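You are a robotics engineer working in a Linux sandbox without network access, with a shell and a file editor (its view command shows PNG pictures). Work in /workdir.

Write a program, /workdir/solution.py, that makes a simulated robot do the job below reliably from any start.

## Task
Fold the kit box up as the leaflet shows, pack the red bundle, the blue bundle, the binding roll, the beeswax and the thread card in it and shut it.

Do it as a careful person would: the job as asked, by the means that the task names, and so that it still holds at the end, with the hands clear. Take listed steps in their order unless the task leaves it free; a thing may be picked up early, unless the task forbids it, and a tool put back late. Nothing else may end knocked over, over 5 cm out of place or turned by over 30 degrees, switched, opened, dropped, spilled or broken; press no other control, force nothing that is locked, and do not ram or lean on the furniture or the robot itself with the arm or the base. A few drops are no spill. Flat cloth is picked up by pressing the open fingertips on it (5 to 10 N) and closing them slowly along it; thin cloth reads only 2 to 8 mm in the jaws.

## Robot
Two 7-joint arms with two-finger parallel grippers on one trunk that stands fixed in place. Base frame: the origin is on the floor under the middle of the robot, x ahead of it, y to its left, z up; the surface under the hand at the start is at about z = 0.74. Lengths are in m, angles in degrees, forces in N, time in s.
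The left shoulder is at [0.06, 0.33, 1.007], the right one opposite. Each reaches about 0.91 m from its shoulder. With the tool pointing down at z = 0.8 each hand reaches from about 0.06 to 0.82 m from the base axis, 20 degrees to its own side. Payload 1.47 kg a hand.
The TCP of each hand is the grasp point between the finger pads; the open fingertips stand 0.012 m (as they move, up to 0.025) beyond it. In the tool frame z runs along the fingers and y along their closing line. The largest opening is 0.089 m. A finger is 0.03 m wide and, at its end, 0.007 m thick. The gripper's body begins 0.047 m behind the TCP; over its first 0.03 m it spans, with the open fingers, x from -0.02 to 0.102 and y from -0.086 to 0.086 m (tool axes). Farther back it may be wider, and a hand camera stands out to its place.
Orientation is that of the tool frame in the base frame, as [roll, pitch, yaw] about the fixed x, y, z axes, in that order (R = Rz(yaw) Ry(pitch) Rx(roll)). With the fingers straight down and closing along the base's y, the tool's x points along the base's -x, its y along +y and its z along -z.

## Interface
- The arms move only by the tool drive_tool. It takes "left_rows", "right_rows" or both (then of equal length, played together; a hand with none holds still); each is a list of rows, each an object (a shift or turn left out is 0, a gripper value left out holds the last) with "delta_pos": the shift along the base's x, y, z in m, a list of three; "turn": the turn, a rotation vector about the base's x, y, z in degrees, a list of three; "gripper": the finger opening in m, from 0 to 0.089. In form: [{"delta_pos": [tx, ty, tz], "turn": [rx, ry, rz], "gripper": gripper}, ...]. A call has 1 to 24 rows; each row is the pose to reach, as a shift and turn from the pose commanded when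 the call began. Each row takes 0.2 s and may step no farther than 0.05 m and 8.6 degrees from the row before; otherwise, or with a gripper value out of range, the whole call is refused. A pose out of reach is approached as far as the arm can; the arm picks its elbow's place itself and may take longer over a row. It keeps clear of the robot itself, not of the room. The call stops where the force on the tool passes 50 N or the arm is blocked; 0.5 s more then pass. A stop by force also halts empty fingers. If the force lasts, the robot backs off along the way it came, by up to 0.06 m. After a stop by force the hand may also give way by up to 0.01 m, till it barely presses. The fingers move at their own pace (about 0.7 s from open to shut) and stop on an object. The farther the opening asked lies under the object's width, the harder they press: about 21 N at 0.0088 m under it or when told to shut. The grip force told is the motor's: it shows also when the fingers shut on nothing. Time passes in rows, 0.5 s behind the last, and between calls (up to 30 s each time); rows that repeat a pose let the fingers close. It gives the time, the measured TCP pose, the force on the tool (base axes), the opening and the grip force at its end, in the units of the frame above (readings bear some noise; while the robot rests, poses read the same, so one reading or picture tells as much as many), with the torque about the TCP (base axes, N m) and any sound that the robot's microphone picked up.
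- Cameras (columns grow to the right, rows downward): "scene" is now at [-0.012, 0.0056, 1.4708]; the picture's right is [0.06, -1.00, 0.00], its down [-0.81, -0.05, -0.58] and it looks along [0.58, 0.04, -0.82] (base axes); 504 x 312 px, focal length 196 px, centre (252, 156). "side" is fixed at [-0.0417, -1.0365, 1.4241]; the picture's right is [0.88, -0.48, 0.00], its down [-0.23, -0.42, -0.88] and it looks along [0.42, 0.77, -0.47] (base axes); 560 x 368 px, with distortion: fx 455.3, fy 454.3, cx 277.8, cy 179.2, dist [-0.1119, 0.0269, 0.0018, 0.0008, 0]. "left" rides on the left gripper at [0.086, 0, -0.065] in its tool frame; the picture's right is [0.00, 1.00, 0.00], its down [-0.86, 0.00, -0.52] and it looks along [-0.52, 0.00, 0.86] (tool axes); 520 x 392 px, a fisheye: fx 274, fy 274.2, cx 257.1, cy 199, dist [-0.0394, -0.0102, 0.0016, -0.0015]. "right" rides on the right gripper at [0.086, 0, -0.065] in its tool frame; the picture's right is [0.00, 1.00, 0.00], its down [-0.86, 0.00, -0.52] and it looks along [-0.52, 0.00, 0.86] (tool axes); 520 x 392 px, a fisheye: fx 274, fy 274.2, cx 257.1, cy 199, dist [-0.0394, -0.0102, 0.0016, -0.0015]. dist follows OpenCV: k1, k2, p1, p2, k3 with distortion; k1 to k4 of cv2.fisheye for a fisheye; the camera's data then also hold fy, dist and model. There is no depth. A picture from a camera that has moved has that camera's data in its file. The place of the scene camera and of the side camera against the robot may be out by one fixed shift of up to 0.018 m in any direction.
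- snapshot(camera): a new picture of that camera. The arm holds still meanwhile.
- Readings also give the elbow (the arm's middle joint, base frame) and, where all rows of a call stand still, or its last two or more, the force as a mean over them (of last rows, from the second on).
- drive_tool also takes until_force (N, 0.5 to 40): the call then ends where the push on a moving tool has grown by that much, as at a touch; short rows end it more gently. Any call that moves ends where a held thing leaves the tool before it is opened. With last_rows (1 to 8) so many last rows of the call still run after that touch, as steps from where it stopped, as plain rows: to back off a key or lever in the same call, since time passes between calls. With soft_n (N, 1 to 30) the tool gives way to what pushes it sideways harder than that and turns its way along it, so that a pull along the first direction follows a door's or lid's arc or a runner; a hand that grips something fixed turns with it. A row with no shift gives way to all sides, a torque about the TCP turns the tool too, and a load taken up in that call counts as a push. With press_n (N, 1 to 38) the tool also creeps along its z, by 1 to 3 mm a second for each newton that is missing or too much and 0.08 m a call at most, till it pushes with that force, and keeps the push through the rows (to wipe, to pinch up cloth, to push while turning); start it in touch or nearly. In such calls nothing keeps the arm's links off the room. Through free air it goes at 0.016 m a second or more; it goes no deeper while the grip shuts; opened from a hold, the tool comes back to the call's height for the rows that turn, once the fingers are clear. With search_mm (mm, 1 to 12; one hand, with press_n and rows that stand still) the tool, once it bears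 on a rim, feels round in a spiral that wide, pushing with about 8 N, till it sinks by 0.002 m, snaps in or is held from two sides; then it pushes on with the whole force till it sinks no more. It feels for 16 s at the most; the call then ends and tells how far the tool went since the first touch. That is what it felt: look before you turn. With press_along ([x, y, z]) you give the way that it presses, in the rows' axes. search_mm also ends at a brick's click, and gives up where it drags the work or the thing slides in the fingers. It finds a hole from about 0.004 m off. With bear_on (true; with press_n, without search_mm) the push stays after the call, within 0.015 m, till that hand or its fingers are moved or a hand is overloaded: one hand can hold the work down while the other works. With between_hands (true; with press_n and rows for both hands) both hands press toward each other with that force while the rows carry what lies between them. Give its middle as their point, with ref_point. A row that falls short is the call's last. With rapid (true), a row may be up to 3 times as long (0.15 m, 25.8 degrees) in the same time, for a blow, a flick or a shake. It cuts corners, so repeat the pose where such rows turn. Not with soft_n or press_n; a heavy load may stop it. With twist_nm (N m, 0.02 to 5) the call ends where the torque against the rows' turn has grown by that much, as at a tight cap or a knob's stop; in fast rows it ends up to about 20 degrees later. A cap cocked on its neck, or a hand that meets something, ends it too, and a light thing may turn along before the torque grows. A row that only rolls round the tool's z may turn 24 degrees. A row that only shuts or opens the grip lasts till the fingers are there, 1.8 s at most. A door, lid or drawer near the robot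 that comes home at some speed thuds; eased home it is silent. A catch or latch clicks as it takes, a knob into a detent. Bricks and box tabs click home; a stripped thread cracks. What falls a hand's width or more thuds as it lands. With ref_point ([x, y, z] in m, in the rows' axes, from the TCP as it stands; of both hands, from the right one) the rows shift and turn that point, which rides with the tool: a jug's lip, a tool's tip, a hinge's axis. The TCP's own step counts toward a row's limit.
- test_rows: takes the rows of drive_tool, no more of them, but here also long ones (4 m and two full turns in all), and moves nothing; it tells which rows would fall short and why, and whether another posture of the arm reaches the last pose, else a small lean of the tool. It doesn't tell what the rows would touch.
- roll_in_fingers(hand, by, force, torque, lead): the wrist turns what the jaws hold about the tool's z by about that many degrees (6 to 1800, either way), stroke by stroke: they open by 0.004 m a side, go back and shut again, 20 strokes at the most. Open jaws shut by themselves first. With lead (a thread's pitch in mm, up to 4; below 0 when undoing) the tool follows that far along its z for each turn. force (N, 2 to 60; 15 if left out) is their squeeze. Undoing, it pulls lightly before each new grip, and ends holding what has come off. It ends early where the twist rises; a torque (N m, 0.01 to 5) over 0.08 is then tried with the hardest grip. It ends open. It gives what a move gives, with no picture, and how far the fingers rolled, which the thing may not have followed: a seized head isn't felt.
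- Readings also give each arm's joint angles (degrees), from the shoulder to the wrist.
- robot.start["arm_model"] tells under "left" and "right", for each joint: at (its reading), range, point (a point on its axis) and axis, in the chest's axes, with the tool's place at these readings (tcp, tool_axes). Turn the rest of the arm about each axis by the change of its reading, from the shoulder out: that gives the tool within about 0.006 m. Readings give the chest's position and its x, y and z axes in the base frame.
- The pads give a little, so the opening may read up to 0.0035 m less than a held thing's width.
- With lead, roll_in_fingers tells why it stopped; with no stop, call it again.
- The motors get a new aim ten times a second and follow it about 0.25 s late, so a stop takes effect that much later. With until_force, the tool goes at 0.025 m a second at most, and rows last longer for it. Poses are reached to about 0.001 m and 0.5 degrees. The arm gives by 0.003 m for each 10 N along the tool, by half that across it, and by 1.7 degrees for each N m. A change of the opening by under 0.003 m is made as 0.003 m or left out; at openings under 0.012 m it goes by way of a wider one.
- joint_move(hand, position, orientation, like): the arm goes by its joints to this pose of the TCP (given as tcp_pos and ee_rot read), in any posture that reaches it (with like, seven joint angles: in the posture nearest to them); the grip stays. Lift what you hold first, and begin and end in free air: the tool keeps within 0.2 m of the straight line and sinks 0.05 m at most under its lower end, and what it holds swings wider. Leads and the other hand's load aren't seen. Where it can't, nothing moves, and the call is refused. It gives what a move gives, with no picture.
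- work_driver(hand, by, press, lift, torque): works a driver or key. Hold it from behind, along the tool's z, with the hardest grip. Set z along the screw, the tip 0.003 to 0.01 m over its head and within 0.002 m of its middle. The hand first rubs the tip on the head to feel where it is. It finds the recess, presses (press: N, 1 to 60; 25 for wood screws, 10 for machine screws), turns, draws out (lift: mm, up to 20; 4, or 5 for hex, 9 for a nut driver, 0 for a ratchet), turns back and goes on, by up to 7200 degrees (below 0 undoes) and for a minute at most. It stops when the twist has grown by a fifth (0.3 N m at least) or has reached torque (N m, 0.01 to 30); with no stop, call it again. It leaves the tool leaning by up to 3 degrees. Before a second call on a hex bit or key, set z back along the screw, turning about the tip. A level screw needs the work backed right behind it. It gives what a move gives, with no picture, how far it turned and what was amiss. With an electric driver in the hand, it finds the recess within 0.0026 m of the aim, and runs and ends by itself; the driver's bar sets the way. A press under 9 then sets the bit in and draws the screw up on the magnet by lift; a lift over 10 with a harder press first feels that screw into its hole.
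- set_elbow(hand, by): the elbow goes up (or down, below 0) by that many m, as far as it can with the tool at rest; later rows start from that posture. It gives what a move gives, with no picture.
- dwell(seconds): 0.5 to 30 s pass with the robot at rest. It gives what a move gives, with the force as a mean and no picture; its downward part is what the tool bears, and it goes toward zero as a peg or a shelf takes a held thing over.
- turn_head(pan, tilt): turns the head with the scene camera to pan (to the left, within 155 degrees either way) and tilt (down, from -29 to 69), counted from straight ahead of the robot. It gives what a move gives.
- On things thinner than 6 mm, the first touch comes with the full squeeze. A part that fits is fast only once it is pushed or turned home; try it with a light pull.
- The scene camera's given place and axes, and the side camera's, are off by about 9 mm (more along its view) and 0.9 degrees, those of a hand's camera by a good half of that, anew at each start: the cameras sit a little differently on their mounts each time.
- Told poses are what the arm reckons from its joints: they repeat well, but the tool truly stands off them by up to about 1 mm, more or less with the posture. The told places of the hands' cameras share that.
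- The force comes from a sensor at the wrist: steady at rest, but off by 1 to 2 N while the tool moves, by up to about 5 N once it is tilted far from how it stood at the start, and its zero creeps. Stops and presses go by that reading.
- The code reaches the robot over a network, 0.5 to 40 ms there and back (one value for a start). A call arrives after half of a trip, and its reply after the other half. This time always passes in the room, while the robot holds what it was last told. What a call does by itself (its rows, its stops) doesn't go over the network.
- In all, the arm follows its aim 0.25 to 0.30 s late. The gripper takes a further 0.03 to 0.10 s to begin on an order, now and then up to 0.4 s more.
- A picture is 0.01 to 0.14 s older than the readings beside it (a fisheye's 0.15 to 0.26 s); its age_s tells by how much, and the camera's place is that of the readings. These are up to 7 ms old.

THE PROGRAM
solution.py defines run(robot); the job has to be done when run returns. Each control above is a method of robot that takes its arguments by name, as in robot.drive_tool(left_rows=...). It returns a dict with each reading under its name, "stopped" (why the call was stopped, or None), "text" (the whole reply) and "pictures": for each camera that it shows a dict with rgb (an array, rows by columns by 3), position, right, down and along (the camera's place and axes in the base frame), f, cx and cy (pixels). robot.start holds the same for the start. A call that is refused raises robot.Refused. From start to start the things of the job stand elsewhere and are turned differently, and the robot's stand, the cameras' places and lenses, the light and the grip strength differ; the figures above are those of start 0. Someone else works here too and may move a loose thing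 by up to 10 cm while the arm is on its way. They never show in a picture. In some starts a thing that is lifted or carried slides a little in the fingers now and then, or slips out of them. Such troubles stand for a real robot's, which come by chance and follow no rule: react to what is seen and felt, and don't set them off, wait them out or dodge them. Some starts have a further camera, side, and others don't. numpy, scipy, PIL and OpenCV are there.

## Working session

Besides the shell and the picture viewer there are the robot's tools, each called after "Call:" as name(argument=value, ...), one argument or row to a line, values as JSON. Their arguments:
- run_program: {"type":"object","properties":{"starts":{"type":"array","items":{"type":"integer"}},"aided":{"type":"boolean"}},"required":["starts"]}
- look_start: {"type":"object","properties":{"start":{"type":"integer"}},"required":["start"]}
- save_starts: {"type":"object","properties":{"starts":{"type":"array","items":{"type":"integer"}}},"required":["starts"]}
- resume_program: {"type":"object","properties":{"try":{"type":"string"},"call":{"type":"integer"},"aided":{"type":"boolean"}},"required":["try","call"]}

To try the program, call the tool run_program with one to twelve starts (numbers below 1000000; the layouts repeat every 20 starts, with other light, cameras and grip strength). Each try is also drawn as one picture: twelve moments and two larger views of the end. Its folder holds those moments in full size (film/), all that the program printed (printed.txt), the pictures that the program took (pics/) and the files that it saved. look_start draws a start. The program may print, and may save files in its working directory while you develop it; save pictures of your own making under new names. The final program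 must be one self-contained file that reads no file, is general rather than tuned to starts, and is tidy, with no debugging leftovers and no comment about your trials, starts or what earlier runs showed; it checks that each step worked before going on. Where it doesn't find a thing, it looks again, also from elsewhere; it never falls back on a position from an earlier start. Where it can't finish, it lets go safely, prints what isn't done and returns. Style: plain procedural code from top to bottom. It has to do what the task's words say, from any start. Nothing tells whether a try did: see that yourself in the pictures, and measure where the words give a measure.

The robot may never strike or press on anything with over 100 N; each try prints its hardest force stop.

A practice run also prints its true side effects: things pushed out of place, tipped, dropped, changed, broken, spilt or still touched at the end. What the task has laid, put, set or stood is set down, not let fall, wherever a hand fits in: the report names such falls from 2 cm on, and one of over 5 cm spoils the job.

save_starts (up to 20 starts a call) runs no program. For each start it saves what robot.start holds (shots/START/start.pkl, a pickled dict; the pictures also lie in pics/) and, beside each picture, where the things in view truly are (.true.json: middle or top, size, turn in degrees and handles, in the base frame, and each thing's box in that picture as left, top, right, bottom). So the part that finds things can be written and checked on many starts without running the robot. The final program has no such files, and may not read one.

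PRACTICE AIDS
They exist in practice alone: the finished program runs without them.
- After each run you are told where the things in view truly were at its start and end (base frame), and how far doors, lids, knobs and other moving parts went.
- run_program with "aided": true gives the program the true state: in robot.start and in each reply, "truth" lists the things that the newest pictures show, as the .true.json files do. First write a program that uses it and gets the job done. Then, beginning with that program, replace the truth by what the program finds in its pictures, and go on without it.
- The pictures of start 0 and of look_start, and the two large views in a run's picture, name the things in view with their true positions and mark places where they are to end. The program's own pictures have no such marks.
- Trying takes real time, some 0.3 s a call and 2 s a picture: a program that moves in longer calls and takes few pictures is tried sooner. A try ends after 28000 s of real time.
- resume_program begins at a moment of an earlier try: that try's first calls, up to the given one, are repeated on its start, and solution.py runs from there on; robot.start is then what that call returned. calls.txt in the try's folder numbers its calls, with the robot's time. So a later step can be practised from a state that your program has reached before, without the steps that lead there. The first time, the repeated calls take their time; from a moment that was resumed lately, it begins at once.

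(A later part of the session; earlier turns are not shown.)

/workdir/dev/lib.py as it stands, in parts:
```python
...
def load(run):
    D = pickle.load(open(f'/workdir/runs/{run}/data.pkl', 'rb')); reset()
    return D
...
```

Call:
resume_program(
  try="083_start3007",
  call=472,
  aided=true,
)

```text
start 3007: the program ran to its end; ended at 693 s after 3 calls; force stops 1, the hardest at 50 N; side effects: kit box lid is still touched; picture: runs/085_start3007/film.png
truly, at the start (base frame, m): kit box middle [0.529, 0.083, 0.741], turned 175.0 degrees; red bundle middle [0.501, 0.399, 0.749], turned -146.0 degrees; kit box inside top [0.529, 0.082, 0.743], turned 175.0 degrees; blue bundle middle [0.635, 0.437, 0.749], turned 118.0 degrees; binding roll middle [0.395, -0.362, 0.75], turned 82.0 degrees; beeswax middle [0.474, -0.441, 0.749], turned 81.0 degrees; thread card middle [0.532, -0.327, 0.748], turned 94.0 degrees; kit box right front ear middle [0.425, 0.215, 0.741], turned to -0.0 degrees (shut 90.0, open 0.0); kit box right side middle [0.414, 0.093, 0.741], turned to 0.0 degrees (shut 90.0, open 0.0); kit box front wall middle [0.54, 0.204, 0.741], turned to -0.0 degrees (shut 90.0, open 0.0); kit box wall top middle [0.542, 0.231, 0.741], turned to -0.0 degrees (shut 90.0, open 0.0); kit box right lid wing middle [0.403, -0.146, 0.741], turned to 0.0 degrees (shut 90.0, open 0.0); kit box inner wall middle [0.545, 0.258, 0.741], turned to 0.0 degrees (shut 90.0, open 0.0); kit box lid flap middle [0.499, -0.263, 0.741], turned to 0.0 degrees (shut 90.0, open 0.0); kit box lid middle [0.509, -0.152, 0.741], turned to 0.0 degrees (shut 90.0, open 0.0); kit box right back ear middle [0.404, -0.026, 0.741], turned to 0.0 degrees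 (shut 90.0, open 0.0)
truly, at the end (base frame, m): kit box middle [0.507, 0.084, 0.742], turned -178.0 degrees; red bundle middle [0.501, 0.399, 0.749], turned -146.0 degrees; kit box inside top [0.507, 0.082, 0.743], turned -178.0 degrees; binding roll middle [0.395, -0.362, 0.75], turned 82.0 degrees; beeswax middle [0.474, -0.441, 0.749], turned 81.0 degrees; thread card middle [0.538, -0.377, 0.748], turned 84.0 degrees; kit box lid middle [0.516, -0.153, 0.741], turned to 0.0 degrees (shut 90.0, open 0.0); kit box left lid wing middle [0.62, -0.152, 0.749], turned to 23.6 degrees (shut 90.0, open 0.0); kit box right lid wing middle [0.41, -0.16, 0.742], turned to 0.1 degrees (shut 90.0, open 0.0); kit box back wall middle [0.511, -0.037, 0.742], turned to -0.0 degrees (shut 90.0, open 0.0); kit box leaflet middle [0.777, -0.072, 0.873], turned -91.0 degrees; kit box right back ear middle [0.445, -0.012, 0.766], turned to 89.0 degrees (shut 90.0, open 0.0); kit box lid flap middle [0.52, -0.263, 0.742], turned to 0.0 degrees (shut 90.0, open 0.0); kit box left back ear middle [0.575, -0.008, 0.766], turned to 88.8 degrees (shut 90.0, open 0.0); kit box right side middle [0.415, 0.08, 0.766], turned to 89.1 degrees (shut 90.0, open 0.0); kit box left side middle [0.598, 0.087, 0.766], turned to 89.1 degrees (shut 90.0, open 0.0)
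truly, parts that move: kit box right front ear turns from 90 (shut) to 0 (open) degrees: -0 at the start, -0 to -0 on the way, -0 at the end; kit box right side turns from 90 (shut) to 0 (open) degrees: 0 at the start, 0 to 89.1 on the way, 89.1 at the end; kit box front wall turns from 90 (shut) to 0 (open) degrees: -0 at the start, -0 to -0 on the way, -0 at the end; kit box wall top turns from 90 (shut) to 0 (open) degrees: -0 at the start, -0 to -0 on the way, -0 at the end; kit box right lid wing turns from 90 (shut) to 0 (open) degrees: 0 at the start, 0 to 0.1 on the way, 0.1 at the end; kit box inner wall turns from 90 (shut) to 0 (open) degrees: 0 at the start, 0 to 0 on the way, 0 at the end; kit box lid flap turns from 90 (shut) to 0 (open) degrees: 0 at the start, 0 to 0 on the way, 0 at the end; kit box lid turns from 90 (shut) to 0 (open) degrees: 0 at the start, 0 to 0 on the way, 0 at the end
time: 693.0
left_tcp_pos: [0.4805, -0.1395, 0.7699]
left_ee_rot: [-164.3, -16.6, -89.2]
left_force: [-1.0, 1.5, 3.9]
left_torque: [0.03, 0.08, -0.03]
left_gripper_width: 0.0
left_grip_force: 22.5
left_joint angles: [45.8, 35.9, 1.8, 111.1, -10.8, 10.5, -29.6]
left_elbow: [0.2079, 0.175, 1.214]
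right_tcp_pos: [0.6667, -0.1429, 0.777]
right_ee_rot: [-178.9, -0.2, 92.9]
right_force: [0.2, 0.0, -0.2]
right_torque: [-0.01, 0.05, -0.01]
right_gripper_width: 0.0
right_grip_force: 23.1
right_joint angles: [15.2, 45.5, 2.4, 82.5, -1.6, 53.0, -75.0]
right_elbow: [0.2971, -0.2631, 1.175]
right joints allow a turn about the tool's z of: [270.0, -120.0]
chest position: [-0.0003, 0.0003, 1.0071]
chest axes: [[1.0, 0.0, 0.0001], [0.0, 1.0, 0.0], [-0.0001, 0.0, 1.0]]
head pan, tilt: [-4.4, 55.9]
stops so far: 2, the hardest at 50 N
stopped in row 2 (right hand): the force on the tool passed its limit at 50 N (the readings are from after the stop); the commanded pose is now the measured one
right {'name': 'kit box', 'centre': [0.507, 0.084, 0.742], 'yaw': -178.0}
right {'name': 'kit box lid', 'centre': [0.516, -0.152, 0.741], 'now': 0.0}
right {'name': 'kit box left lid wing', 'centre': [0.62, -0.152, 0.749], 'now': 23.6}
right {'name': 'kit box right lid wing', 'centre': [0.41, -0.16, 0.742], 'now': 0.1}
right {'name': 'kit box leaflet', 'centre': [0.777, -0.072, 0.873], 'yaw': -91.0}
left {'name': 'kit box', 'centre': [0.507, 0.084, 0.742], 'yaw': -178.0}
left {'name': 'kit box lid', 'centre': [0.516, -0.152, 0.741], 'now': 0.0}
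left {'name': 'kit box left lid wing', 'centre': [0.62, -0.152, 0.749], 'now': 23.6}
left {'name': 'kit box right lid wing', 'centre': [0.41, -0.16, 0.742], 'now': 0.1}
left {'name': 'kit box leaflet', 'centre': [0.777, -0.072, 0.873], 'yaw': -91.0}
scene {'name': 'kit box', 'centre': [0.507, 0.084, 0.742], 'yaw': -178.0}
scene {'name': 'kit box lid', 'centre': [0.516, -0.153, 0.741], 'now': 0.0}
scene {'name': 'kit box left lid wing', 'centre': [0.62, -0.152, 0.749], 'now': 23.6}
scene {'name': 'kit box right lid wing', 'centre': [0.41, -0.16, 0.742], 'now': 0.1}
scene {'name': 'kit box leaflet', 'centre': [0.777, -0.072, 0.873], 'yaw': -91.0}
```

```bash
cd /workdir && cat > solution.py <<'EOF'
def run(robot):
    print([l for l in robot.start["text"].split("\n") if "stop" in l or "tcp" in l or "force" in l or "time" in l])
EOF
python3 -c "
import pickle; print(pickle.load(open('/tmp/leaflets.pkl','rb'))[7])"; awk '$2<470' runs/083_start3007/calls.txt | awk '{printf "%s:%s:%s ", $1, $2, substr($4,1,2)}' | fold -w 200
```

```text
{'name': 'kit box leaflet', 'centre': [0.768, -0.073, 0.873], 'size': [0.42, 0.193, 0.265], 'yaw': -92.0, 'tilt': 0, 'foot_top_z': [0.74, 1.005]}
1:3.1:dr 2:4.2:dw 3:4.3:sn 4:4.3:sn 5:5.3:dr 6:7.2:jo 7:9.1:dr 8:10.2:dw 9:10.2:sn 10:10.2:sn 11:13.0:dr 12:14.1:dw 13:14.2:sn 14:14.2:sn 15:19.2:dr 16:20.3:dw 17:20.3:sn 18:20.4:sn 19:23.2:dr 20:24.3
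:dw 21:24.3:sn 22:24.4:sn 23:25.7:dr 24:26.8:dw 25:28.8:dr 26:29.8:dr 27:31.2:dr 28:34.4:dr 29:37.5:dr 30:39.8:jo 31:40.5:dr 32:42.1:dr 33:42.8:dr 34:43.9:dw 35:43.9:sn 36:45.4:dr 37:46.4:dw 38:48.5:d
r 39:50.1:dr 40:51.2:dr 41:52.2:dr 42:52.9:dr 43:53.9:dr 44:54.9:dw 45:58.0:dr 46:59.0:dr 47:60.2:dr 48:61.3:dr 49:62.5:dr 50:66.7:dr 51:68.1:dr 52:69.2:dw 53:69.2:sn 54:69.3:sn 55:70.6:dr 56:71.6:dw 
57:72.6:dw 58:74.3:dr 59:76.2:dr 60:79.0:dr 61:79.9:dr 62:80.6:dr 63:82.1:dr 64:83.2:dw 65:83.2:sn 66:83.3:sn 67:85.2:dr 68:86.5:dr 69:87.7:dw 70:87.7:sn 71:87.8:sn 72:89.0:dr 73:90.0:dw 74:91.1:dw 75
:92.8:dr 76:94.3:dr 77:95.4:dr 78:96.1:dr 79:97.5:dr 80:98.6:dw 81:98.6:sn 82:98.7:sn 83:102.4:dr 84:103.7:dr 85:104.8:dw 86:104.9:sn 87:104.9:sn 88:107.8:dr 89:108.8:dw 90:110.3:dr 91:111.9:dr 92:113
.4:dr 93:114.9:dr 94:115.9:dw 95:117.7:dr 96:118.6:dr 97:119.3:dr 98:120.5:dr 99:121.6:dr 100:123.8:dr 101:126.1:dr 102:127.5:dr 103:128.4:dr 104:129.4:dw 105:134.6:dr 106:143.1:dw 107:145.0:dr 108:14
6.1:dr 109:147.4:dr 110:148.4:dr 111:152.3:dr 112:153.8:dr 113:155.0:dw 114:155.0:sn 115:155.0:sn 116:157.0:dr 117:158.1:dw 118:158.1:sn 119:158.2:sn 120:164.4:dr 121:165.9:dr 122:167.1:dw 123:167.1:s
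n 124:167.1:sn 125:169.2:dr 126:170.2:dw 127:171.8:dr 128:173.3:dr 129:174.9:dr 130:176.4:dr 131:177.4:dw 132:182.5:dr 133:191.1:dw 134:193.6:dr 135:194.7:dr 136:196.1:dr 137:197.0:dr 138:201.0:dr 139
:202.5:dr 140:203.7:dw 141:203.7:sn 142:203.7:sn 143:205.7:dr 144:206.8:dw 145:206.8:sn 146:206.9:sn 147:213.0:dr 148:214.7:jo 149:217.0:dr 150:218.1:dw 151:218.1:sn 152:218.2:sn 153:220.2:dr 154:221.
3:dw 155:222.8:dr 156:224.3:dr 157:225.9:dr 158:228.0:dr 159:229.0:dw 160:230.8:dr 161:231.8:dr 162:232.5:dr 163:233.7:dr 164:234.8:dr 165:235.9:dr 166:237.1:dr 167:239.2:dr 168:240.6:dr 169:241.6:dr 
170:242.8:dr 171:244.9:dr 172:246.2:dr 173:247.2:dr 174:249.7:dr 175:250.4:dr 176:251.4:dr 177:254.1:dr 178:254.9:dr 179:255.6:dr 180:256.7:dw 181:256.8:sn 182:256.8:sn 183:258.7:dr 184:259.9:dw 185:2
59.9:sn 186:259.9:sn 187:266.2:dr 188:267.6:dr 189:268.7:dw 190:268.7:sn 191:268.8:sn 192:270.8:dr 193:271.9:dw 194:272.0:sn 195:272.0:sn 196:277.6:dr 197:279.7:dr 198:280.9:dw 199:280.9:sn 200:280.9:
sn 201:282.2:dr 202:283.2:dw 203:284.3:dw 204:286.0:dr 205:287.9:dr 206:288.9:dr 207:290.6:dr 208:291.9:dr 209:293.0:dw 210:293.0:sn 211:293.1:sn 212:296.1:dr 213:297.5:dr 214:298.6:jo 215:299.7:dw 21
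6:299.8:sn 217:299.8:sn 218:302.0:dr 219:303.1:dw 220:304.6:dr 221:306.1:dr 222:307.7:dr 223:309.0:dr 224:310.1:dw 225:311.9:dr 226:312.8:dr 227:313.6:dr 228:314.7:dr 229:315.8:dr 230:317.0:dr 231:318
.1:dr 232:320.3:dr 233:322.5:dr 234:323.6:dr 235:325.5:dr 236:327.0:dr 237:328.4:dr 238:329.5:dr 239:332.0:dr 240:332.7:dr 241:333.7:dr 242:336.4:dr 243:337.2:dr 244:337.9:dr 245:339.0:dw 246:339.1:sn
 247:339.1:sn 248:341.1:dr 249:342.2:dw 250:342.3:sn 251:342.3:sn 252:348.3:dr 253:350.4:dr 254:351.5:dw 255:351.5:sn 256:351.6:sn 257:353.5:dr 258:354.6:dw 259:354.7:sn 260:354.7:sn 261:360.7:dr 262:
362.1:dr 263:363.2:dw 264:363.2:sn 265:363.2:sn 266:364.5:dr 267:365.5:dw 268:366.6:dw 269:368.8:dr 270:370.5:dr 271:371.3:dr 272:372.2:dr 273:373.6:dr 274:374.7:dw 275:374.7:sn 276:374.7:sn 277:378.6
:dr 278:379.9:dr 279:381.7:jo 280:382.8:dw 281:382.9:sn 282:382.9:sn 283:385.0:dr 284:386.0:dw 285:387.5:dr 286:389.1:dr 287:390.6:dr 288:391.9:dr 289:393.0:dw 290:394.7:dr 291:395.6:dr 292:396.3:dr 2
93:397.5:dr 294:398.6:dr 295:399.8:dr 296:400.9:dr 297:402.0:dr 298:404.2:dr 299:406.5:dr 300:407.9:dr 301:408.8:dr 302:409.8:dw 303:415.0:dr 304:423.5:dw 305:425.4:dr 306:426.7:dr 307:427.7:dr 308:42
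8.8:dr 309:432.8:dr 310:434.3:jo 311:435.9:dr 312:437.0:dw 313:437.0:sn 314:437.1:sn 315:439.0:dr 316:440.1:dw 317:440.1:sn 318:440.2:sn 319:446.3:dr 320:447.6:dr 321:448.9:jo 322:450.0:dw 323:450.0:s
n 324:450.1:sn 325:452.1:dr 326:453.2:dw 327:454.7:dr 328:456.2:dr 329:457.8:dr 330:460.1:dr 331:461.8:dr 332:462.8:dw 333:467.4:dr 
```

Call:
resume_program(
  try="083_start3007",
  call=169,
)

```text
start 3007: the program ran to its end; ended at 242 s after 0 calls; force stops 0; side effects: none; picture: runs/086_start3007/film.png
truly, at the start (base frame, m): kit box middle [0.529, 0.083, 0.741], turned 175.0 degrees; red bundle middle [0.501, 0.399, 0.749], turned -146.0 degrees; kit box inside top [0.529, 0.082, 0.743], turned 175.0 degrees; blue bundle middle [0.635, 0.437, 0.749], turned 118.0 degrees; binding roll middle [0.395, -0.362, 0.75], turned 82.0 degrees; beeswax middle [0.474, -0.441, 0.749], turned 81.0 degrees; thread card middle [0.532, -0.327, 0.748], turned 94.0 degrees; kit box right front ear middle [0.425, 0.215, 0.741], turned to -0.0 degrees (shut 90.0, open 0.0); kit box right side middle [0.414, 0.093, 0.741], turned to 0.0 degrees (shut 90.0, open 0.0); kit box front wall middle [0.54, 0.204, 0.741], turned to -0.0 degrees (shut 90.0, open 0.0); kit box wall top middle [0.542, 0.231, 0.741], turned to -0.0 degrees (shut 90.0, open 0.0); kit box right lid wing middle [0.403, -0.146, 0.741], turned to 0.0 degrees (shut 90.0, open 0.0); kit box inner wall middle [0.545, 0.258, 0.741], turned to 0.0 degrees (shut 90.0, open 0.0); kit box lid flap middle [0.499, -0.263, 0.741], turned to 0.0 degrees (shut 90.0, open 0.0); kit box lid middle [0.509, -0.152, 0.741], turned to 0.0 degrees (shut 90.0, open 0.0); kit box right back ear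 middle [0.404, -0.026, 0.741], turned to 0.0 degrees (shut 90.0, open 0.0)
truly, at the end (base frame, m): kit box middle [0.49, 0.086, 0.742], turned -178.0 degrees; red bundle middle [0.501, 0.399, 0.749], turned -146.0 degrees; kit box inside top [0.49, 0.084, 0.743], turned -178.0 degrees; blue bundle middle [0.635, 0.437, 0.749], turned 118.0 degrees; binding roll middle [0.395, -0.362, 0.75], turned 82.0 degrees; beeswax middle [0.474, -0.441, 0.749], turned 81.0 degrees; thread card middle [0.538, -0.377, 0.748], turned 84.0 degrees; kit box right side middle [0.375, 0.082, 0.742], turned to 0.0 degrees (shut 90.0, open 0.0); kit box left side middle [0.584, 0.089, 0.766], turned to 83.5 degrees (shut 90.0, open 0.0); kit box right front ear middle [0.371, 0.204, 0.742], turned to 0.1 degrees (shut 90.0, open 0.0); kit box right back ear middle [0.379, -0.038, 0.742], turned to 0.1 degrees (shut 90.0, open 0.0); kit box front wall middle [0.486, 0.206, 0.742], turned to 0.1 degrees (shut 90.0, open 0.0); kit box left front ear middle [0.581, 0.211, 0.765], turned to -1.5 degrees (shut 90.0, open 0.0); kit box wall top middle [0.486, 0.234, 0.742], turned to -0.0 degrees (shut 90.0, open 0.0); kit box back wall middle [0.494, -0.035, 0.741], turned to -0.0 degrees (shut 90.0, open 0.0); kit box left back ear middle [0.589, -0.031, 0.765], turned to -1.3 degrees (shut 90.0, open 0.0)
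truly, parts that move: kit box right front ear turns from 90 (shut) to 0 (open) degrees: -0 at the start, -0 to 0.1 on the way, 0.1 at the end; kit box right side turns from 90 (shut) to 0 (open) degrees: 0 at the start, 0 to 0 on the way, 0 at the end; kit box front wall turns from 90 (shut) to 0 (open) degrees: -0 at the start, -0 to 0.1 on the way, 0.1 at the end; kit box wall top turns from 90 (shut) to 0 (open) degrees: -0 at the start, -0.1 to -0 on the way, -0 at the end; kit box right lid wing turns from 90 (shut) to 0 (open) degrees: 0 at the start, 0 to 0 on the way, 0 at the end; kit box inner wall turns from 90 (shut) to 0 (open) degrees: 0 at the start, 0 to 0.1 on the way, 0 at the end; kit box lid flap turns from 90 (shut) to 0 (open) degrees: 0 at the start, 0 to 0 on the way, 0 at the end; kit box lid turns from 90 (shut) to 0 (open) degrees: 0 at the start, 0 to 0 on the way, -0 at the end
['time: 241.6', 'left_tcp_pos: [0.5121, 0.1057, 0.8354]', 'left_force: [0.1, -0.1, 0.0]', 'left_grip_force: 0.1', 'right_tcp_pos: [0.3712, 0.0884, 0.7875]', 'right_force: [0.3, 0.1, -0.1]', 'right_grip_force: 21.0', 'stopped in row 3 (left hand): the held thing left the tool; the commanded pose is now the measured one']
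```

Call:
resume_program(
  try="083_start3007",
  call=308,
)

```text
start 3007: the program ran to its end; ended at 429 s after 0 calls; force stops 0; side effects: none; picture: runs/087_start3007/film.png
truly, at the start (base frame, m): kit box middle [0.529, 0.083, 0.741], turned 175.0 degrees; red bundle middle [0.501, 0.399, 0.749], turned -146.0 degrees; kit box inside top [0.529, 0.082, 0.743], turned 175.0 degrees; blue bundle middle [0.635, 0.437, 0.749], turned 118.0 degrees; binding roll middle [0.395, -0.362, 0.75], turned 82.0 degrees; beeswax middle [0.474, -0.441, 0.749], turned 81.0 degrees; thread card middle [0.532, -0.327, 0.748], turned 94.0 degrees; kit box right front ear middle [0.425, 0.215, 0.741], turned to -0.0 degrees (shut 90.0, open 0.0); kit box right side middle [0.414, 0.093, 0.741], turned to 0.0 degrees (shut 90.0, open 0.0); kit box front wall middle [0.54, 0.204, 0.741], turned to -0.0 degrees (shut 90.0, open 0.0); kit box wall top middle [0.542, 0.231, 0.741], turned to -0.0 degrees (shut 90.0, open 0.0); kit box right lid wing middle [0.403, -0.146, 0.741], turned to 0.0 degrees (shut 90.0, open 0.0); kit box inner wall middle [0.545, 0.258, 0.741], turned to 0.0 degrees (shut 90.0, open 0.0); kit box lid flap middle [0.499, -0.263, 0.741], turned to 0.0 degrees (shut 90.0, open 0.0); kit box lid middle [0.509, -0.152, 0.741], turned to 0.0 degrees (shut 90.0, open 0.0); kit box right back ear middle [0.404, -0.026, 0.741], turned to 0.0 degrees (shut 90.0, open 0.0)
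truly, at the end (base frame, m): kit box middle [0.5, 0.088, 0.741], turned -178.0 degrees; red bundle middle [0.501, 0.399, 0.749], turned -146.0 degrees; kit box inside top [0.5, 0.086, 0.743], turned -178.0 degrees; blue bundle middle [0.635, 0.437, 0.749], turned 118.0 degrees; binding roll middle [0.395, -0.362, 0.75], turned 82.0 degrees; beeswax middle [0.474, -0.441, 0.749], turned 81.0 degrees; thread card middle [0.538, -0.377, 0.748], turned 84.0 degrees; kit box right side middle [0.406, 0.085, 0.766], turned to 84.1 degrees (shut 90.0, open 0.0); kit box left side middle [0.594, 0.091, 0.766], turned to 83.4 degrees (shut 90.0, open 0.0); kit box right front ear middle [0.399, 0.207, 0.765], turned to -6.1 degrees (shut 90.0, open 0.0); kit box left front ear middle [0.591, 0.213, 0.765], turned to -1.5 degrees (shut 90.0, open 0.0); kit box right back ear middle [0.406, -0.035, 0.765], turned to -6.1 degrees (shut 90.0, open 0.0); kit box front wall middle [0.496, 0.209, 0.742], turned to 0.0 degrees (shut 90.0, open 0.0); kit box wall top middle [0.495, 0.236, 0.742], turned to -0.0 degrees (shut 90.0, open 0.0); kit box left back ear middle [0.598, -0.029, 0.765], turned to -1.2 degrees (shut 90.0, open 0.0); kit box back wall middle [0.503, -0.033, 0.741], turned to 0.0 degrees (shut 90.0, open 0.0)
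truly, parts that move: kit box right front ear turns from 90 (shut) to 0 (open) degrees: -0 at the start, -18.2 to 0.1 on the way, -6.1 at the end; kit box right side turns from 90 (shut) to 0 (open) degrees: 0 at the start, 0 to 142.6 on the way, 84.1 at the end; kit box front wall turns from 90 (shut) to 0 (open) degrees: -0 at the start, -0 to 0.1 on the way, 0 at the end; kit box wall top turns from 90 (shut) to 0 (open) degrees: -0 at the start, -0.1 to -0 on the way, -0 at the end; kit box right lid wing turns from 90 (shut) to 0 (open) degrees: 0 at the start, 0 to 0 on the way, 0 at the end; kit box inner wall turns from 90 (shut) to 0 (open) degrees: 0 at the start, 0 to 0.1 on the way, 0 at the end; kit box lid flap turns from 90 (shut) to 0 (open) degrees: 0 at the start, 0 to 0 on the way, 0 at the end; kit box lid turns from 90 (shut) to 0 (open) degrees: 0 at the start, 0 to 0 on the way, 0 at the end
['time: 428.8', 'left_tcp_pos: [0.5252, 0.1087, 0.882]', 'left_force: [0.4, 0.2, 0.0]', 'left_grip_force: 23.1', 'right_tcp_pos: [0.3868, 0.0899, 0.8832]', 'right_force: [0.0, 0.2, 0.3]', 'right_grip_force: 23.1']
```

Call:
resume_program(
  try="083_start3007",
  call=463,
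)

```text
start 3007: the program ran to its end; ended at 680 s after 0 calls; force stops 1, the hardest at 50 N; side effects: kit box lid is still touched; picture: runs/088_start3007/film.png
truly, at the start (base frame, m): kit box middle [0.529, 0.083, 0.741], turned 175.0 degrees; red bundle middle [0.501, 0.399, 0.749], turned -146.0 degrees; kit box inside top [0.529, 0.082, 0.743], turned 175.0 degrees; blue bundle middle [0.635, 0.437, 0.749], turned 118.0 degrees; binding roll middle [0.395, -0.362, 0.75], turned 82.0 degrees; beeswax middle [0.474, -0.441, 0.749], turned 81.0 degrees; thread card middle [0.532, -0.327, 0.748], turned 94.0 degrees; kit box right front ear middle [0.425, 0.215, 0.741], turned to -0.0 degrees (shut 90.0, open 0.0); kit box right side middle [0.414, 0.093, 0.741], turned to 0.0 degrees (shut 90.0, open 0.0); kit box front wall middle [0.54, 0.204, 0.741], turned to -0.0 degrees (shut 90.0, open 0.0); kit box wall top middle [0.542, 0.231, 0.741], turned to -0.0 degrees (shut 90.0, open 0.0); kit box right lid wing middle [0.403, -0.146, 0.741], turned to 0.0 degrees (shut 90.0, open 0.0); kit box inner wall middle [0.545, 0.258, 0.741], turned to 0.0 degrees (shut 90.0, open 0.0); kit box lid flap middle [0.499, -0.263, 0.741], turned to 0.0 degrees (shut 90.0, open 0.0); kit box lid middle [0.509, -0.152, 0.741], turned to 0.0 degrees (shut 90.0, open 0.0); kit box right back ear middle [0.404, -0.026, 0.741], turned to 0.0 degrees (shut 90.0, open 0.0)
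truly, at the end (base frame, m): kit box middle [0.506, 0.085, 0.742], turned -177.0 degrees; kit box inside top [0.506, 0.083, 0.743], turned -177.0 degrees; blue bundle middle [0.635, 0.437, 0.749], turned 118.0 degrees; binding roll middle [0.395, -0.362, 0.75], turned 82.0 degrees; beeswax middle [0.474, -0.441, 0.749], turned 81.0 degrees; thread card middle [0.538, -0.377, 0.748], turned 84.0 degrees; kit box lid middle [0.516, -0.151, 0.741], turned to 0.0 degrees (shut 90.0, open 0.0); kit box left lid wing middle [0.622, -0.15, 0.742], turned to 0.0 degrees (shut 90.0, open 0.0); kit box right lid wing middle [0.411, -0.159, 0.742], turned to 0.1 degrees (shut 90.0, open 0.0); kit box back wall middle [0.511, -0.036, 0.741], turned to -0.0 degrees (shut 90.0, open 0.0); kit box right back ear middle [0.445, -0.012, 0.766], turned to 89.0 degrees (shut 90.0, open 0.0); kit box lid flap middle [0.521, -0.262, 0.741], turned to 0.0 degrees (shut 90.0, open 0.0); kit box leaflet middle [0.768, -0.073, 0.873], turned -92.0 degrees; kit box left back ear middle [0.575, -0.006, 0.766], turned to 88.8 degrees (shut 90.0, open 0.0); kit box right side middle [0.414, 0.081, 0.766], turned to 89.1 degrees (shut 90.0, open 0.0); kit box left side middle [0.598, 0.089, 0.766], turned to 89.1 degrees (shut 90.0, open 0.0)
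truly, parts that move: kit box right front ear turns from 90 (shut) to 0 (open) degrees: -0 at the start, -6.1 to 153.9 on the way, 89.6 at the end; kit box right side turns from 90 (shut) to 0 (open) degrees: 0 at the start, 0 to 89.2 on the way, 89.1 at the end; kit box front wall turns from 90 (shut) to 0 (open) degrees: -0 at the start, -0 to 91.5 on the way, 89.4 at the end; kit box wall top turns from 90 (shut) to 0 (open) degrees: -0 at the start, -0.1 to 87.8 on the way, 86.6 at the end; kit box right lid wing turns from 90 (shut) to 0 (open) degrees: 0 at the start, 0 to 0.1 on the way, 0.1 at the end; kit box inner wall turns from 90 (shut) to 0 (open) degrees: 0 at the start, 0 to 123.2 on the way, 92.5 at the end; kit box lid flap turns from 90 (shut) to 0 (open) degrees: 0 at the start, 0 to 0 on the way, 0 at the end; kit box lid turns from 90 (shut) to 0 (open) degrees: 0 at the start, 0 to 0 on the way, 0 at the end
['time: 680.1', 'left_tcp_pos: [0.481, -0.1383, 0.769]', 'left_force: [-4.2, 5.7, 32.9]', 'left_mean force: [-3.95, 5.73, 32.92]', 'left_grip_force: 21.9', 'right_tcp_pos: [0.6529, -0.1455, 0.7776]', 'right_force: [0.5, 0.1, 0.0]', 'right_mean force: [0.44, 0.07, -0.06]', 'right_grip_force: 22.9', 'stops so far: 1, the hardest at 50 N']
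```

```bash
cd /workdir && awk '$1>=325 && $1<=465' runs/083_start3007/calls.txt | awk '{printf "%s:%s(%.1f):%s ", $1, $2, $2-p, substr($4,1,2); p=$2}' | fold -w 200; echo; echo; awk '$1>=235 && $1<=345' runs/083_start3029/calls.txt | awk '{printf "%s:%s(%.1f):%s ", $1, $2, $2-p, substr($4,1,2); p=$2}' | fold -w 200
```

```text
325:452.1(452.1):dr 326:453.2(1.1):dw 327:454.7(1.5):dr 328:456.2(1.5):dr 329:457.8(1.6):dr 330:460.1(2.3):dr 331:461.8(1.7):dr 332:462.8(1.0):dw 333:467.4(4.6):dr 334:472.9(5.5):dw 335:474.2(1.3):dr 
336:475.8(1.6):dr 337:476.7(0.9):dr 338:477.8(1.1):dw 339:482.3(4.5):dr 340:487.8(5.5):dw 341:489.2(1.4):dr 342:490.5(1.3):dr 343:491.4(0.9):dr 344:492.6(1.2):dr 345:496.3(3.7):dr 346:497.8(1.5):jo 34
7:499.3(1.5):dr 348:500.4(1.1):dw 349:500.4(0.0):sn 350:500.5(0.1):sn 351:502.4(1.9):dr 352:503.6(1.2):dw 353:503.6(0.0):sn 354:503.6(0.0):sn 355:509.5(5.9):dr 356:511.0(1.5):dr 357:512.1(1.1):dw 358:
512.2(0.1):sn 359:512.2(0.0):sn 360:514.3(2.1):dr 361:515.3(1.0):dw 362:516.9(1.6):dr 363:518.4(1.5):dr 364:519.9(1.5):dr 365:522.2(2.3):dr 366:524.0(1.8):dr 367:525.0(1.0):dw 368:529.5(4.5):dr 369:53
5.0(5.5):dw 370:536.4(1.4):dr 371:538.1(1.7):dr 372:539.0(0.9):dr 373:540.0(1.0):dw 374:544.6(4.6):dr 375:550.1(5.5):dw 376:551.5(1.4):dr 377:552.6(1.1):dr 378:554.0(1.4):dr 379:554.9(0.9):dr 380:558.
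8(3.9):dr 381:560.3(1.5):dr 382:561.5(1.2):dw 383:561.5(0.0):sn 384:561.5(0.0):sn 385:563.2(1.7):dr 386:564.3(1.1):dw 387:564.3(0.0):sn 388:564.4(0.1):sn 389:569.4(5.0):dr 390:570.6(1.2):jo 391:572.3(
1.7):dr 392:573.4(1.1):dw 393:573.4(0.0):sn 394:573.5(0.1):sn 395:575.6(2.1):dr 396:576.6(1.0):dw 397:578.1(1.5):dr 398:579.7(1.6):dr 399:581.2(1.5):dr 400:582.6(1.4):dr 401:583.6(1.0):dw 402:585.4(1.
8):dr 403:586.4(1.0):dr 404:587.1(0.7):dr 405:588.3(1.2):dr 406:589.4(1.1):dr 407:590.5(1.1):dr 408:592.7(2.2):dr 409:595.0(2.3):dr 410:596.4(1.4):dr 411:597.7(1.3):dr 412:598.9(1.2):dw 413:598.9(0.0)
:sn 414:600.9(2.0):dr 415:602.0(1.1):dw 416:606.6(4.6):dr 417:608.2(1.6):dr 418:614.0(5.8):dr 419:616.7(2.7):dr 420:617.8(1.1):dr 421:618.8(1.0):dr 422:621.1(2.3):dr 423:622.6(1.5):dr 424:623.6(1.0):d
w 425:625.8(2.2):dr 426:627.9(2.1):dr 427:630.0(2.1):dr 428:631.2(1.2):dr 429:632.3(1.1):dr 430:633.5(1.2):dr 431:634.6(1.1):dr 432:636.0(1.4):dr 433:638.8(2.8):dr 434:640.3(1.5):dr 435:641.9(1.6):dr 
436:643.4(1.5):dr 437:644.6(1.2):dr 438:645.7(1.1):dr 439:647.2(1.5):dr 440:648.3(1.1):dr 441:652.5(4.2):dr 442:654.2(1.7):jo 443:655.8(1.6):dr 444:656.9(1.1):dw 445:656.9(0.0):sn 446:657.0(0.1):sn 44
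7:659.0(2.0):dr 448:660.1(1.1):dw 449:660.1(0.0):sn 450:660.1(0.0):sn 451:665.5(5.4):dr 452:667.7(2.2):dr 453:668.8(1.1):jo 454:669.9(1.1):dw 455:670.0(0.1):sn 456:670.0(0.0):sn 457:672.1(2.1):dr 458:
673.1(1.0):dw 459:674.7(1.6):dr 460:676.2(1.5):dr 461:677.8(1.6):dr 462:679.1(1.3):dr 463:680.1(1.0):dw 464:681.9(1.8):dr 465:683.0(1.1):dr 

235:362.6(362.6):dw 236:362.6(0.0):sn 237:362.7(0.1):sn 238:364.7(2.0):dr 239:365.8(1.1):dw 240:367.3(1.5):dr 241:368.8(1.5):dr 242:370.3(1.5):dr 243:371.7(1.4):dr 244:372.7(1.0):dw 245:374.5(1.8):dr 
246:375.4(0.9):dr 247:376.1(0.7):dr 248:377.2(1.1):dr 249:378.4(1.2):dr 250:379.5(1.1):dr 251:381.6(2.1):dr 252:384.0(2.4):dr 253:385.3(1.3):dr 254:386.8(1.5):dr 255:387.9(1.1):dw 256:387.9(0.0):sn 25
7:389.9(2.0):dr 258:390.9(1.0):dw 259:395.6(4.7):dr 260:397.1(1.5):dr 261:403.1(6.0):dr 262:405.8(2.7):dr 263:406.9(1.1):dr 264:407.9(1.0):dr 265:409.0(1.1):dr 266:410.0(1.0):jo 267:411.8(1.8):dr 268:
412.5(0.7):dr 269:413.5(1.0):dw 270:415.6(2.1):dr 271:417.8(2.2):dr 272:419.9(2.1):dr 273:421.0(1.1):dr 274:422.1(1.1):dr 275:423.3(1.2):dr 276:424.6(1.3):dr 277:427.4(2.8):dr 278:428.9(1.5):dr 279:43
0.4(1.5):dr 280:432.0(1.6):dr 281:433.5(1.5):dr 282:434.6(1.1):dr 283:435.6(1.0):dr 284:436.9(1.3):dr 285:438.0(1.1):dr 286:438.9(0.9):dr 287:443.8(4.9):dr 288:446.3(2.5):jo 289:447.8(1.5):dr 290:448.
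9(1.1):dw 291:448.9(0.0):sn 292:448.9(0.0):sn 293:450.9(2.0):dr 294:452.0(1.1):dw 295:452.0(0.0):sn 296:452.0(0.0):sn 297:457.2(5.2):dr 298:458.6(1.4):dr 299:459.7(1.1):jo 300:460.8(1.1):dw 301:460.8(
0.0):sn 302:460.9(0.1):sn 303:462.9(2.0):dr 304:463.9(1.0):dw 305:465.5(1.6):dr 306:467.0(1.5):dr 307:468.5(1.5):dr 308:470.0(1.5):dr 309:471.0(1.0):dw 310:472.8(1.8):dr 311:473.9(1.1):dr 312:474.6(0.
7):dr 313:475.7(1.1):dr 314:476.8(1.1):dr 315:479.0(2.2):dr 316:481.3(2.3):dr 317:482.6(1.3):dr 318:483.7(1.1):dr 319:484.7(1.0):dw 320:489.8(5.1):dr 321:498.4(8.6):dw 322:500.2(1.8):dr 323:501.6(1.4)
:dr 324:502.5(0.9):dr 325:503.6(1.1):dr 326:508.1(4.5):dr 327:509.6(1.5):dr 328:510.7(1.1):dw 329:510.7(0.0):sn 330:510.8(0.1):sn 331:512.7(1.9):dr 332:513.8(1.1):dw 333:513.8(0.0):sn 334:513.9(0.1):s
n 335:519.8(5.9):dr 336:521.1(1.3):dr 337:522.2(1.1):dw 338:522.2(0.0):sn 339:522.2(0.0):sn 340:524.3(2.1):dr 341:525.3(1.0):dw 342:526.9(1.6):dr 343:528.4(1.5):dr 344:529.9(1.5):dr 345:531.2(1.3):dr 
```

Call:
resume_program(
  try="083_start3007",
  call=437,
)

```text
start 3007: the program ran to its end; ended at 645 s after 0 calls; force stops 1, the hardest at 50 N; side effects: kit box is still touched; kit box roll is still touched; picture: runs/089_start3007/film.png
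truly, at the start (base frame, m): kit box middle [0.529, 0.083, 0.741], turned 175.0 degrees; red bundle middle [0.501, 0.399, 0.749], turned -146.0 degrees; kit box inside top [0.529, 0.082, 0.743], turned 175.0 degrees; blue bundle middle [0.635, 0.437, 0.749], turned 118.0 degrees; binding roll middle [0.395, -0.362, 0.75], turned 82.0 degrees; beeswax middle [0.474, -0.441, 0.749], turned 81.0 degrees; thread card middle [0.532, -0.327, 0.748], turned 94.0 degrees; kit box right front ear middle [0.425, 0.215, 0.741], turned to -0.0 degrees (shut 90.0, open 0.0); kit box right side middle [0.414, 0.093, 0.741], turned to 0.0 degrees (shut 90.0, open 0.0); kit box front wall middle [0.54, 0.204, 0.741], turned to -0.0 degrees (shut 90.0, open 0.0); kit box wall top middle [0.542, 0.231, 0.741], turned to -0.0 degrees (shut 90.0, open 0.0); kit box right lid wing middle [0.403, -0.146, 0.741], turned to 0.0 degrees (shut 90.0, open 0.0); kit box inner wall middle [0.545, 0.258, 0.741], turned to 0.0 degrees (shut 90.0, open 0.0); kit box lid flap middle [0.499, -0.263, 0.741], turned to 0.0 degrees (shut 90.0, open 0.0); kit box lid middle [0.509, -0.152, 0.741], turned to 0.0 degrees (shut 90.0, open 0.0); kit box right back ear middle [0.404, -0.026, 0.741], turned to 0.0 degrees (shut 90.0, open 0.0)
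truly, at the end (base frame, m): kit box middle [0.504, 0.087, 0.741], turned -178.0 degrees; red bundle middle [0.501, 0.399, 0.749], turned -146.0 degrees; kit box inside top [0.504, 0.086, 0.743], turned -178.0 degrees; blue bundle middle [0.635, 0.437, 0.749], turned 118.0 degrees; binding roll middle [0.395, -0.362, 0.75], turned 82.0 degrees; beeswax middle [0.474, -0.441, 0.749], turned 81.0 degrees; thread card middle [0.538, -0.377, 0.748], turned 84.0 degrees; kit box left front ear middle [0.562, 0.183, 0.766], turned to 89.6 degrees (shut 90.0, open 0.0); kit box front wall middle [0.499, 0.184, 0.766], turned to 89.4 degrees (shut 90.0, open 0.0); kit box inner wall middle [0.5, 0.177, 0.766], turned to 92.5 degrees (shut 90.0, open 0.0); kit box wall top middle [0.5, 0.181, 0.79], turned to 86.6 degrees (shut 90.0, open 0.0); kit box right front ear middle [0.437, 0.178, 0.766], turned to 89.6 degrees (shut 90.0, open 0.0); kit box right side middle [0.412, 0.084, 0.766], turned to 89.2 degrees (shut 90.0, open 0.0); kit box left side middle [0.595, 0.091, 0.766], turned to 89.2 degrees (shut 90.0, open 0.0); kit box right back ear middle [0.443, -0.009, 0.766], turned to 89.0 degrees (shut 90.0, open 0.0); kit box left back ear middle [0.572, -0.003, 0.766], turned to 88.8 degrees (shut 90.0, open 0.0)
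truly, parts that move: kit box right front ear turns from 90 (shut) to 0 (open) degrees: -0 at the start, -6.1 to 153.9 on the way, 89.6 at the end; kit box right side turns from 90 (shut) to 0 (open) degrees: 0 at the start, 0 to 89.2 on the way, 89.2 at the end; kit box front wall turns from 90 (shut) to 0 (open) degrees: -0 at the start, -0 to 91.5 on the way, 89.4 at the end; kit box wall top turns from 90 (shut) to 0 (open) degrees: -0 at the start, -0.1 to 87.8 on the way, 86.6 at the end; kit box right lid wing turns from 90 (shut) to 0 (open) degrees: 0 at the start, 0 to 0 on the way, 0 at the end; kit box inner wall turns from 90 (shut) to 0 (open) degrees: 0 at the start, 0 to 123.2 on the way, 92.5 at the end; kit box lid flap turns from 90 (shut) to 0 (open) degrees: 0 at the start, 0 to 0 on the way, 0 at the end; kit box lid turns from 90 (shut) to 0 (open) degrees: 0 at the start, 0 to 0 on the way, -0 at the end
['time: 644.6', 'left_tcp_pos: [0.5377, 0.1828, 0.7678]', 'left_force: [-0.4, 1.3, 2.0]', 'left_mean force: [-6.36, 2.75, 17.89]', 'left_grip_force: 0.0', 'right_tcp_pos: [0.4264, 0.1723, 0.8143]', 'right_force: [-0.5, -0.3, 3.5]', 'right_mean force: [-1.06, 0.73, 29.47]', 'right_grip_force: 22.9', 'stops so far: 1, the hardest at 50 N', 'stopped in row 4 (left hand): the force on the tool passed its limit at 50 N (the readings are from after the stop); the commanded pose is now the measured one']
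```

```bash
cd /workdir && cat dev/src/80_dev.py | sed -n 1,93p; for r in 075_start1110 075_start1111 075_start1112 075_start1115; do grep -E "squeezed|drag|seated" runs/$r/log.txt | cut -c1-170; echo; done; for f in runs/0[5-7]*/log.txt; do grep -c "drag" $f; done | sort | uniq -c
```

```text
import pickle, copy, traceback, time as _time
np.set_printoptions(precision=4, suppress=True, linewidth=200)
TRUTH = {}; NOW = {}; DATA = []; MARKS = []; FITS = []; LAST = {}
def dev_name(n):
    n = n[8:].replace('lid flap', 'flap').replace('lid wing', 'wing')
    far, near = ('left', 'right') if getattr(box, 'mirror', 1) > 0 else ('right', 'left')
    return n.replace(far, 'far').replace(near, 'near')
def dev_truth(reply):
    now = {t['name']: t for t in reply.get('truth') or []}
    n = 'kit box leaflet'
    if n in now and n in TRUTH and abs(np.subtract(now[n]['centre'], TRUTH[n]['centre'])).max() > 0.0015: print('   !! LEAFLET', rig.reading['time'], TRUTH[n]['centre'], now[n]['centre'])
    TRUTH.update(now); return now
DEV_LIMIT = [3000]
def dev_log(tag, hand):
    if rig.reading['time'] > DEV_LIMIT[0]: raise RuntimeError('too long')
    p = measured(hand); A = box_axes(); f = force(hand)
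    print(f"   {tag} t={rig.reading['time']} {hand[0]}", np.round(np.r_[A.T @ (p[:2] - box.middle), p[2] - table.top] * 1000, 1), 'F', np.round(np.r_[A.T @ f[:2], f[2]], 1), rig.reading[hand + '_gripper_width'], dev_sound())
def dev_sound():
    return ' '.join(l for l in rig.reading['text'].split('\n') if any(w in l for w in ('sound', 'click', 'thud', 'heard')))
def dev_changed():
    out = {}
    for n, v in TRUTH.items():
        if 'now' in v and n.startswith('kit') and abs(v['now'] - LAST.get(n, 0)) > 1.0: LAST[n] = out[dev_name(n)] = v['now']
    return out or ''
def dev_angles(*cams):
    if 'truth' not in rig.robot.start and not TRUTH or not DEV_ANGLES: return
    for c in cams or ('scene',): dev_truth(rig.robot.snapshot(camera=c))
    e = in_box(vec(*TRUTH['kit box']['centre'][:2])) * 1000 if 'kit box' in TRUTH else np.zeros(2)
    print('      true', dev_changed(), f'BOX {np.round(e)}' if abs(e).max() > 3 else '')
DEV_ANGLES = True
def dev_why(why):
    if 'as much as was asked' not in why:
        print('   !!', rig.reading['time'], why[:100], [l[:300] for l in rig.reading['text'].split('\n') if 'out of reach' in l])
def dev_lies(name):
    t = TRUTH.get(name)
    if t: print('   lies off slot', np.round((in_box(vec(*t['centre'][:2])) - SLOTS[name][:2]) * 1000, 1), round(t['centre'][2], 3))
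JOINTS = []
def dev_joints(): JOINTS.append((rig.reading['time'], MARKS[-1]['k'], *(np.r_[rig.reading[h + '_joint angles'], rig.reading[h + '_elbow'], rig.reading[h + '_tcp_pos']] for h in HANDS)))
def dev_elbow(hand, before):
    p = measured(hand) - rig.goal[hand]
    if abs(before[2]) > 50 or abs(rig.reading[hand + '_joint angles'][2]) > 20 or np.linalg.norm(p[:3]) > 0.003 or rig.reading['stopped']: print('   elbow', rig.reading['time'], hand, np.round(before[:3]), '->', np.round(rig.reading[hand + '_joint angles'][:3]), np.round(p[:3] * 1000, 1), rig.reading['stopped'] or '')
def dev_print(*a): print(*a)
def dev_refused(r): print('   !! refused', rig.reading['time'], str(r)[:200])
def dev_state():
    return copy.deepcopy(dict(box=vars(box), table=vars(table), rig={k: v for k, v in vars(rig).items() if k not in ('robot', 'reading')}, things={n: (t.place, t.turn, t.packed, t.fell, t.tumbled, t.tries, t.top) for n, t in THINGS.items()}))
def dev_restore(s):
    vars(box).update(s['box'])
    if 'hidden' in s['box'] and 'wall top' in box.hidden:
        box.settled = box.hidden | {'front wall', 'far side', 'near side'}; box.folds.update(dict.fromkeys(('front wall', 'far side', 'near side'), 89.5))
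    vars(table).update(s['table']); table.back = s['table'].get('back', (table.edge or 0) + 0.68); vars(rig).update(s['rig'])
    for n, t in THINGS.items(): t.place, t.turn, t.packed, t.fell, t.tumbled, t.tries, t.top = (*s['things'][n], False, False, 0, 0.021)[:7]
def dev_shot(hand):
    r = rig.robot.snapshot(camera=hand); dev_truth(r)
    DATA.append(dict(hand=hand, view=r['pictures'][hand], truth=r.get('truth'), time=rig.reading['time'], state=dev_state(), step=MARKS[-1]['step'] if MARKS else ''))
    return r['pictures'][hand]
def dev_fit(m, right, wrong, loose):
    FITS.append((len(m), float(np.median(abs(m)))))
    b = TRUTH.get('kit box'); e = ''
    if b: e = f"err {np.round((box.middle - b['centre'][:2]) * 1000, 1)} {wrap(box.turn - b['yaw'], 180):.1f}"
    if hasattr(rig, 'robot'): print(f"   fit#{len(DATA) - 1} {right}/{wrong} {FITS[-1][1]:.2f}px at {np.round(box.middle, 3)} {box.turn:.1f} {e}", dev_folds(loose), dev_changed())
def dev_folds(loose):
    true = {dev_name(n): v['now'] for n, v in TRUTH.items() if 'now' in v and n.startswith('kit')}
    return ' '.join(f"{''.join(w[0] for w in n.split())}={box.folds[n]:.0f}({true.get(n, 999):.0f})" for n in loose)
def dev_spot(name, score, place, turn, sure, tumbled=False):
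    if sure == 1.45 and not (score > sure and np.linalg.norm(place - THINGS[name].place) > 0.01): return
    t = TRUTH.get(name); e = ''
    if t: e = f"err {np.round((place - t['centre'][:2]) * 1000, 1)} {wrap(turn - t['yaw'], min(90, THINGS[name].period / (2 if name == 'beeswax' else 1))):.0f}" + (f" tilt {t['tilt']} z {t['centre'][2]}" if t.get('tilt') or t['centre'][2] > 0.756 else '')
    if hasattr(rig, 'robot'): print(f"   spot#{len(DATA) - 1} {name}{' TUMBLED' * tumbled} {score:.2f} {np.round(place, 3)} {e}", '' if score > sure - 0.3 * tumbled else 'NO')
def dev_run(robot, first=0, last=99, state=None):
    begin(robot)
    if state: dev_restore(pickle.loads(bytes.fromhex(state)))
    t0 = _time.time()
    import sys; out = sys.stdout; sys.stdout = open('log.txt', 'w')
    try:
        for k, (what, step) in list(enumerate(STEPS))[first:last + 1]:
            MARKS.append(dict(k=k, step=what, time=rig.reading['time'], state=dev_state()))
            print(f"{k} {what} t={rig.reading['time']} real={_time.time() - t0:.0f}")
            if not carry_out(what, step): break
            if k == 0: print('   leaflet', table.leaflet, round(table.edge, 3))
    except Exception:
        print('\n'.join(l[:150] for l in traceback.format_exc().split('\n')[-12:] if '^^' not in l and '~~' not in l))
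    finally:
        MARKS.append(dict(k=-1, step='end', time=rig.reading['time'], state=dev_state()))
        print('end', rig.reading['time'], f'real={_time.time() - t0:.0f}')
        pickle.dump(dict(data=DATA, truth=TRUTH, marks=MARKS, joints=JOINTS), open('data.pkl', 'wb'))
        sys.stdout.close(); sys.stdout = out
DEV_TROUBLES = [4]
def dev_trouble():
    print('      at', [f'{f.name}:{f.lineno}' for f in traceback.extract_tb(__import__('sys').exc_info()[2])][1:], rig.reading['time'])
    DEV_TROUBLES[0] -= 1
    if DEV_TROUBLES[0] < 0: raise RuntimeError('enough')
   squeezed t=446.4 l [41.7 88.8 26.3] F [-2.1 -5.9 12.4] 0.0176 
   drag t=460.3 l [41.5 93.3 21. ] F [1.6 0.9 6.2] 0.0091 
   drag t=461.5 l [41.8 93.2 19.8] F [0.4 1.  9.5] 0.0096 heard: click, click
   seated t=471.9 l [39.3 93.3  9.4] F [ 0.3  0.  -0.2] 0.0304 

   squeezed t=593.9 l [41.2 90.4 27.5] F [-2.9 -3.3 12.3] 0.0163 
   drag t=610.1 l [41.5 92.8 22.7] F [-2.5  0.6 10.3] 0.0091 
   drag t=611.2 l [41.5 92.8 22.5] F [-4.5  1.4 14.7] 0.0091 
   drag t=612.4 l [41.3 92.5 22. ] F [-7.4  2.5 20.5] 0.0091 
   drag t=613.6 l [41.4 92.6 20.8] F [-9.4  3.2 25.2] 0.0095 heard: click, click
   seated t=624.9 l [40.  90.3  0.6] F [-2.3 -2.2  9. ] 0.0315 

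   squeezed t=501.1 r [42.1 89.2 28.5] F [-3.  -5.  13.3] 0.0212 
   drag t=516.5 r [41.2 93.3 22.2] F [-1.4 -0.4  7.9] 0.0092 
   drag t=517.7 r [41.3 93.2 21.1] F [-3.6  0.2 11.9] 0.0092 
   drag t=518.8 r [41.4 93.2 20.1] F [-5.7  0.9 15.8] 0.0095 heard: click, click
   seated t=528.9 r [40.3 94.7  5.1] F [ 0.1 -0.1 -0.3] 0.0304 

   squeezed t=504.5 l [41.9 89.4 29. ] F [-3.5 -2.8 16.1] 0.0221 
   drag t=519.7 l [41.1 93.6 22.4] F [-1.2  1.9  8.4] 0.0092 
   drag t=520.8 l [41.1 93.6 22.3] F [-4.3  3.  14.5] 0.0092 
   drag t=522.0 l [41.2 93.4 21.1] F [-6.6  3.7 19. ] 0.0092 
   drag t=523.1 l [41.2 93.1 19.9] F [-8.2  4.1 22.2] 0.0097 heard: click, click
   seated t=533.3 l [40. 92.  1.] F [-1.  -0.2  5.6] 0.0309 

     23 0
      1 1
      1 10
      6 2
     22 3
     14 4
      2 5
```

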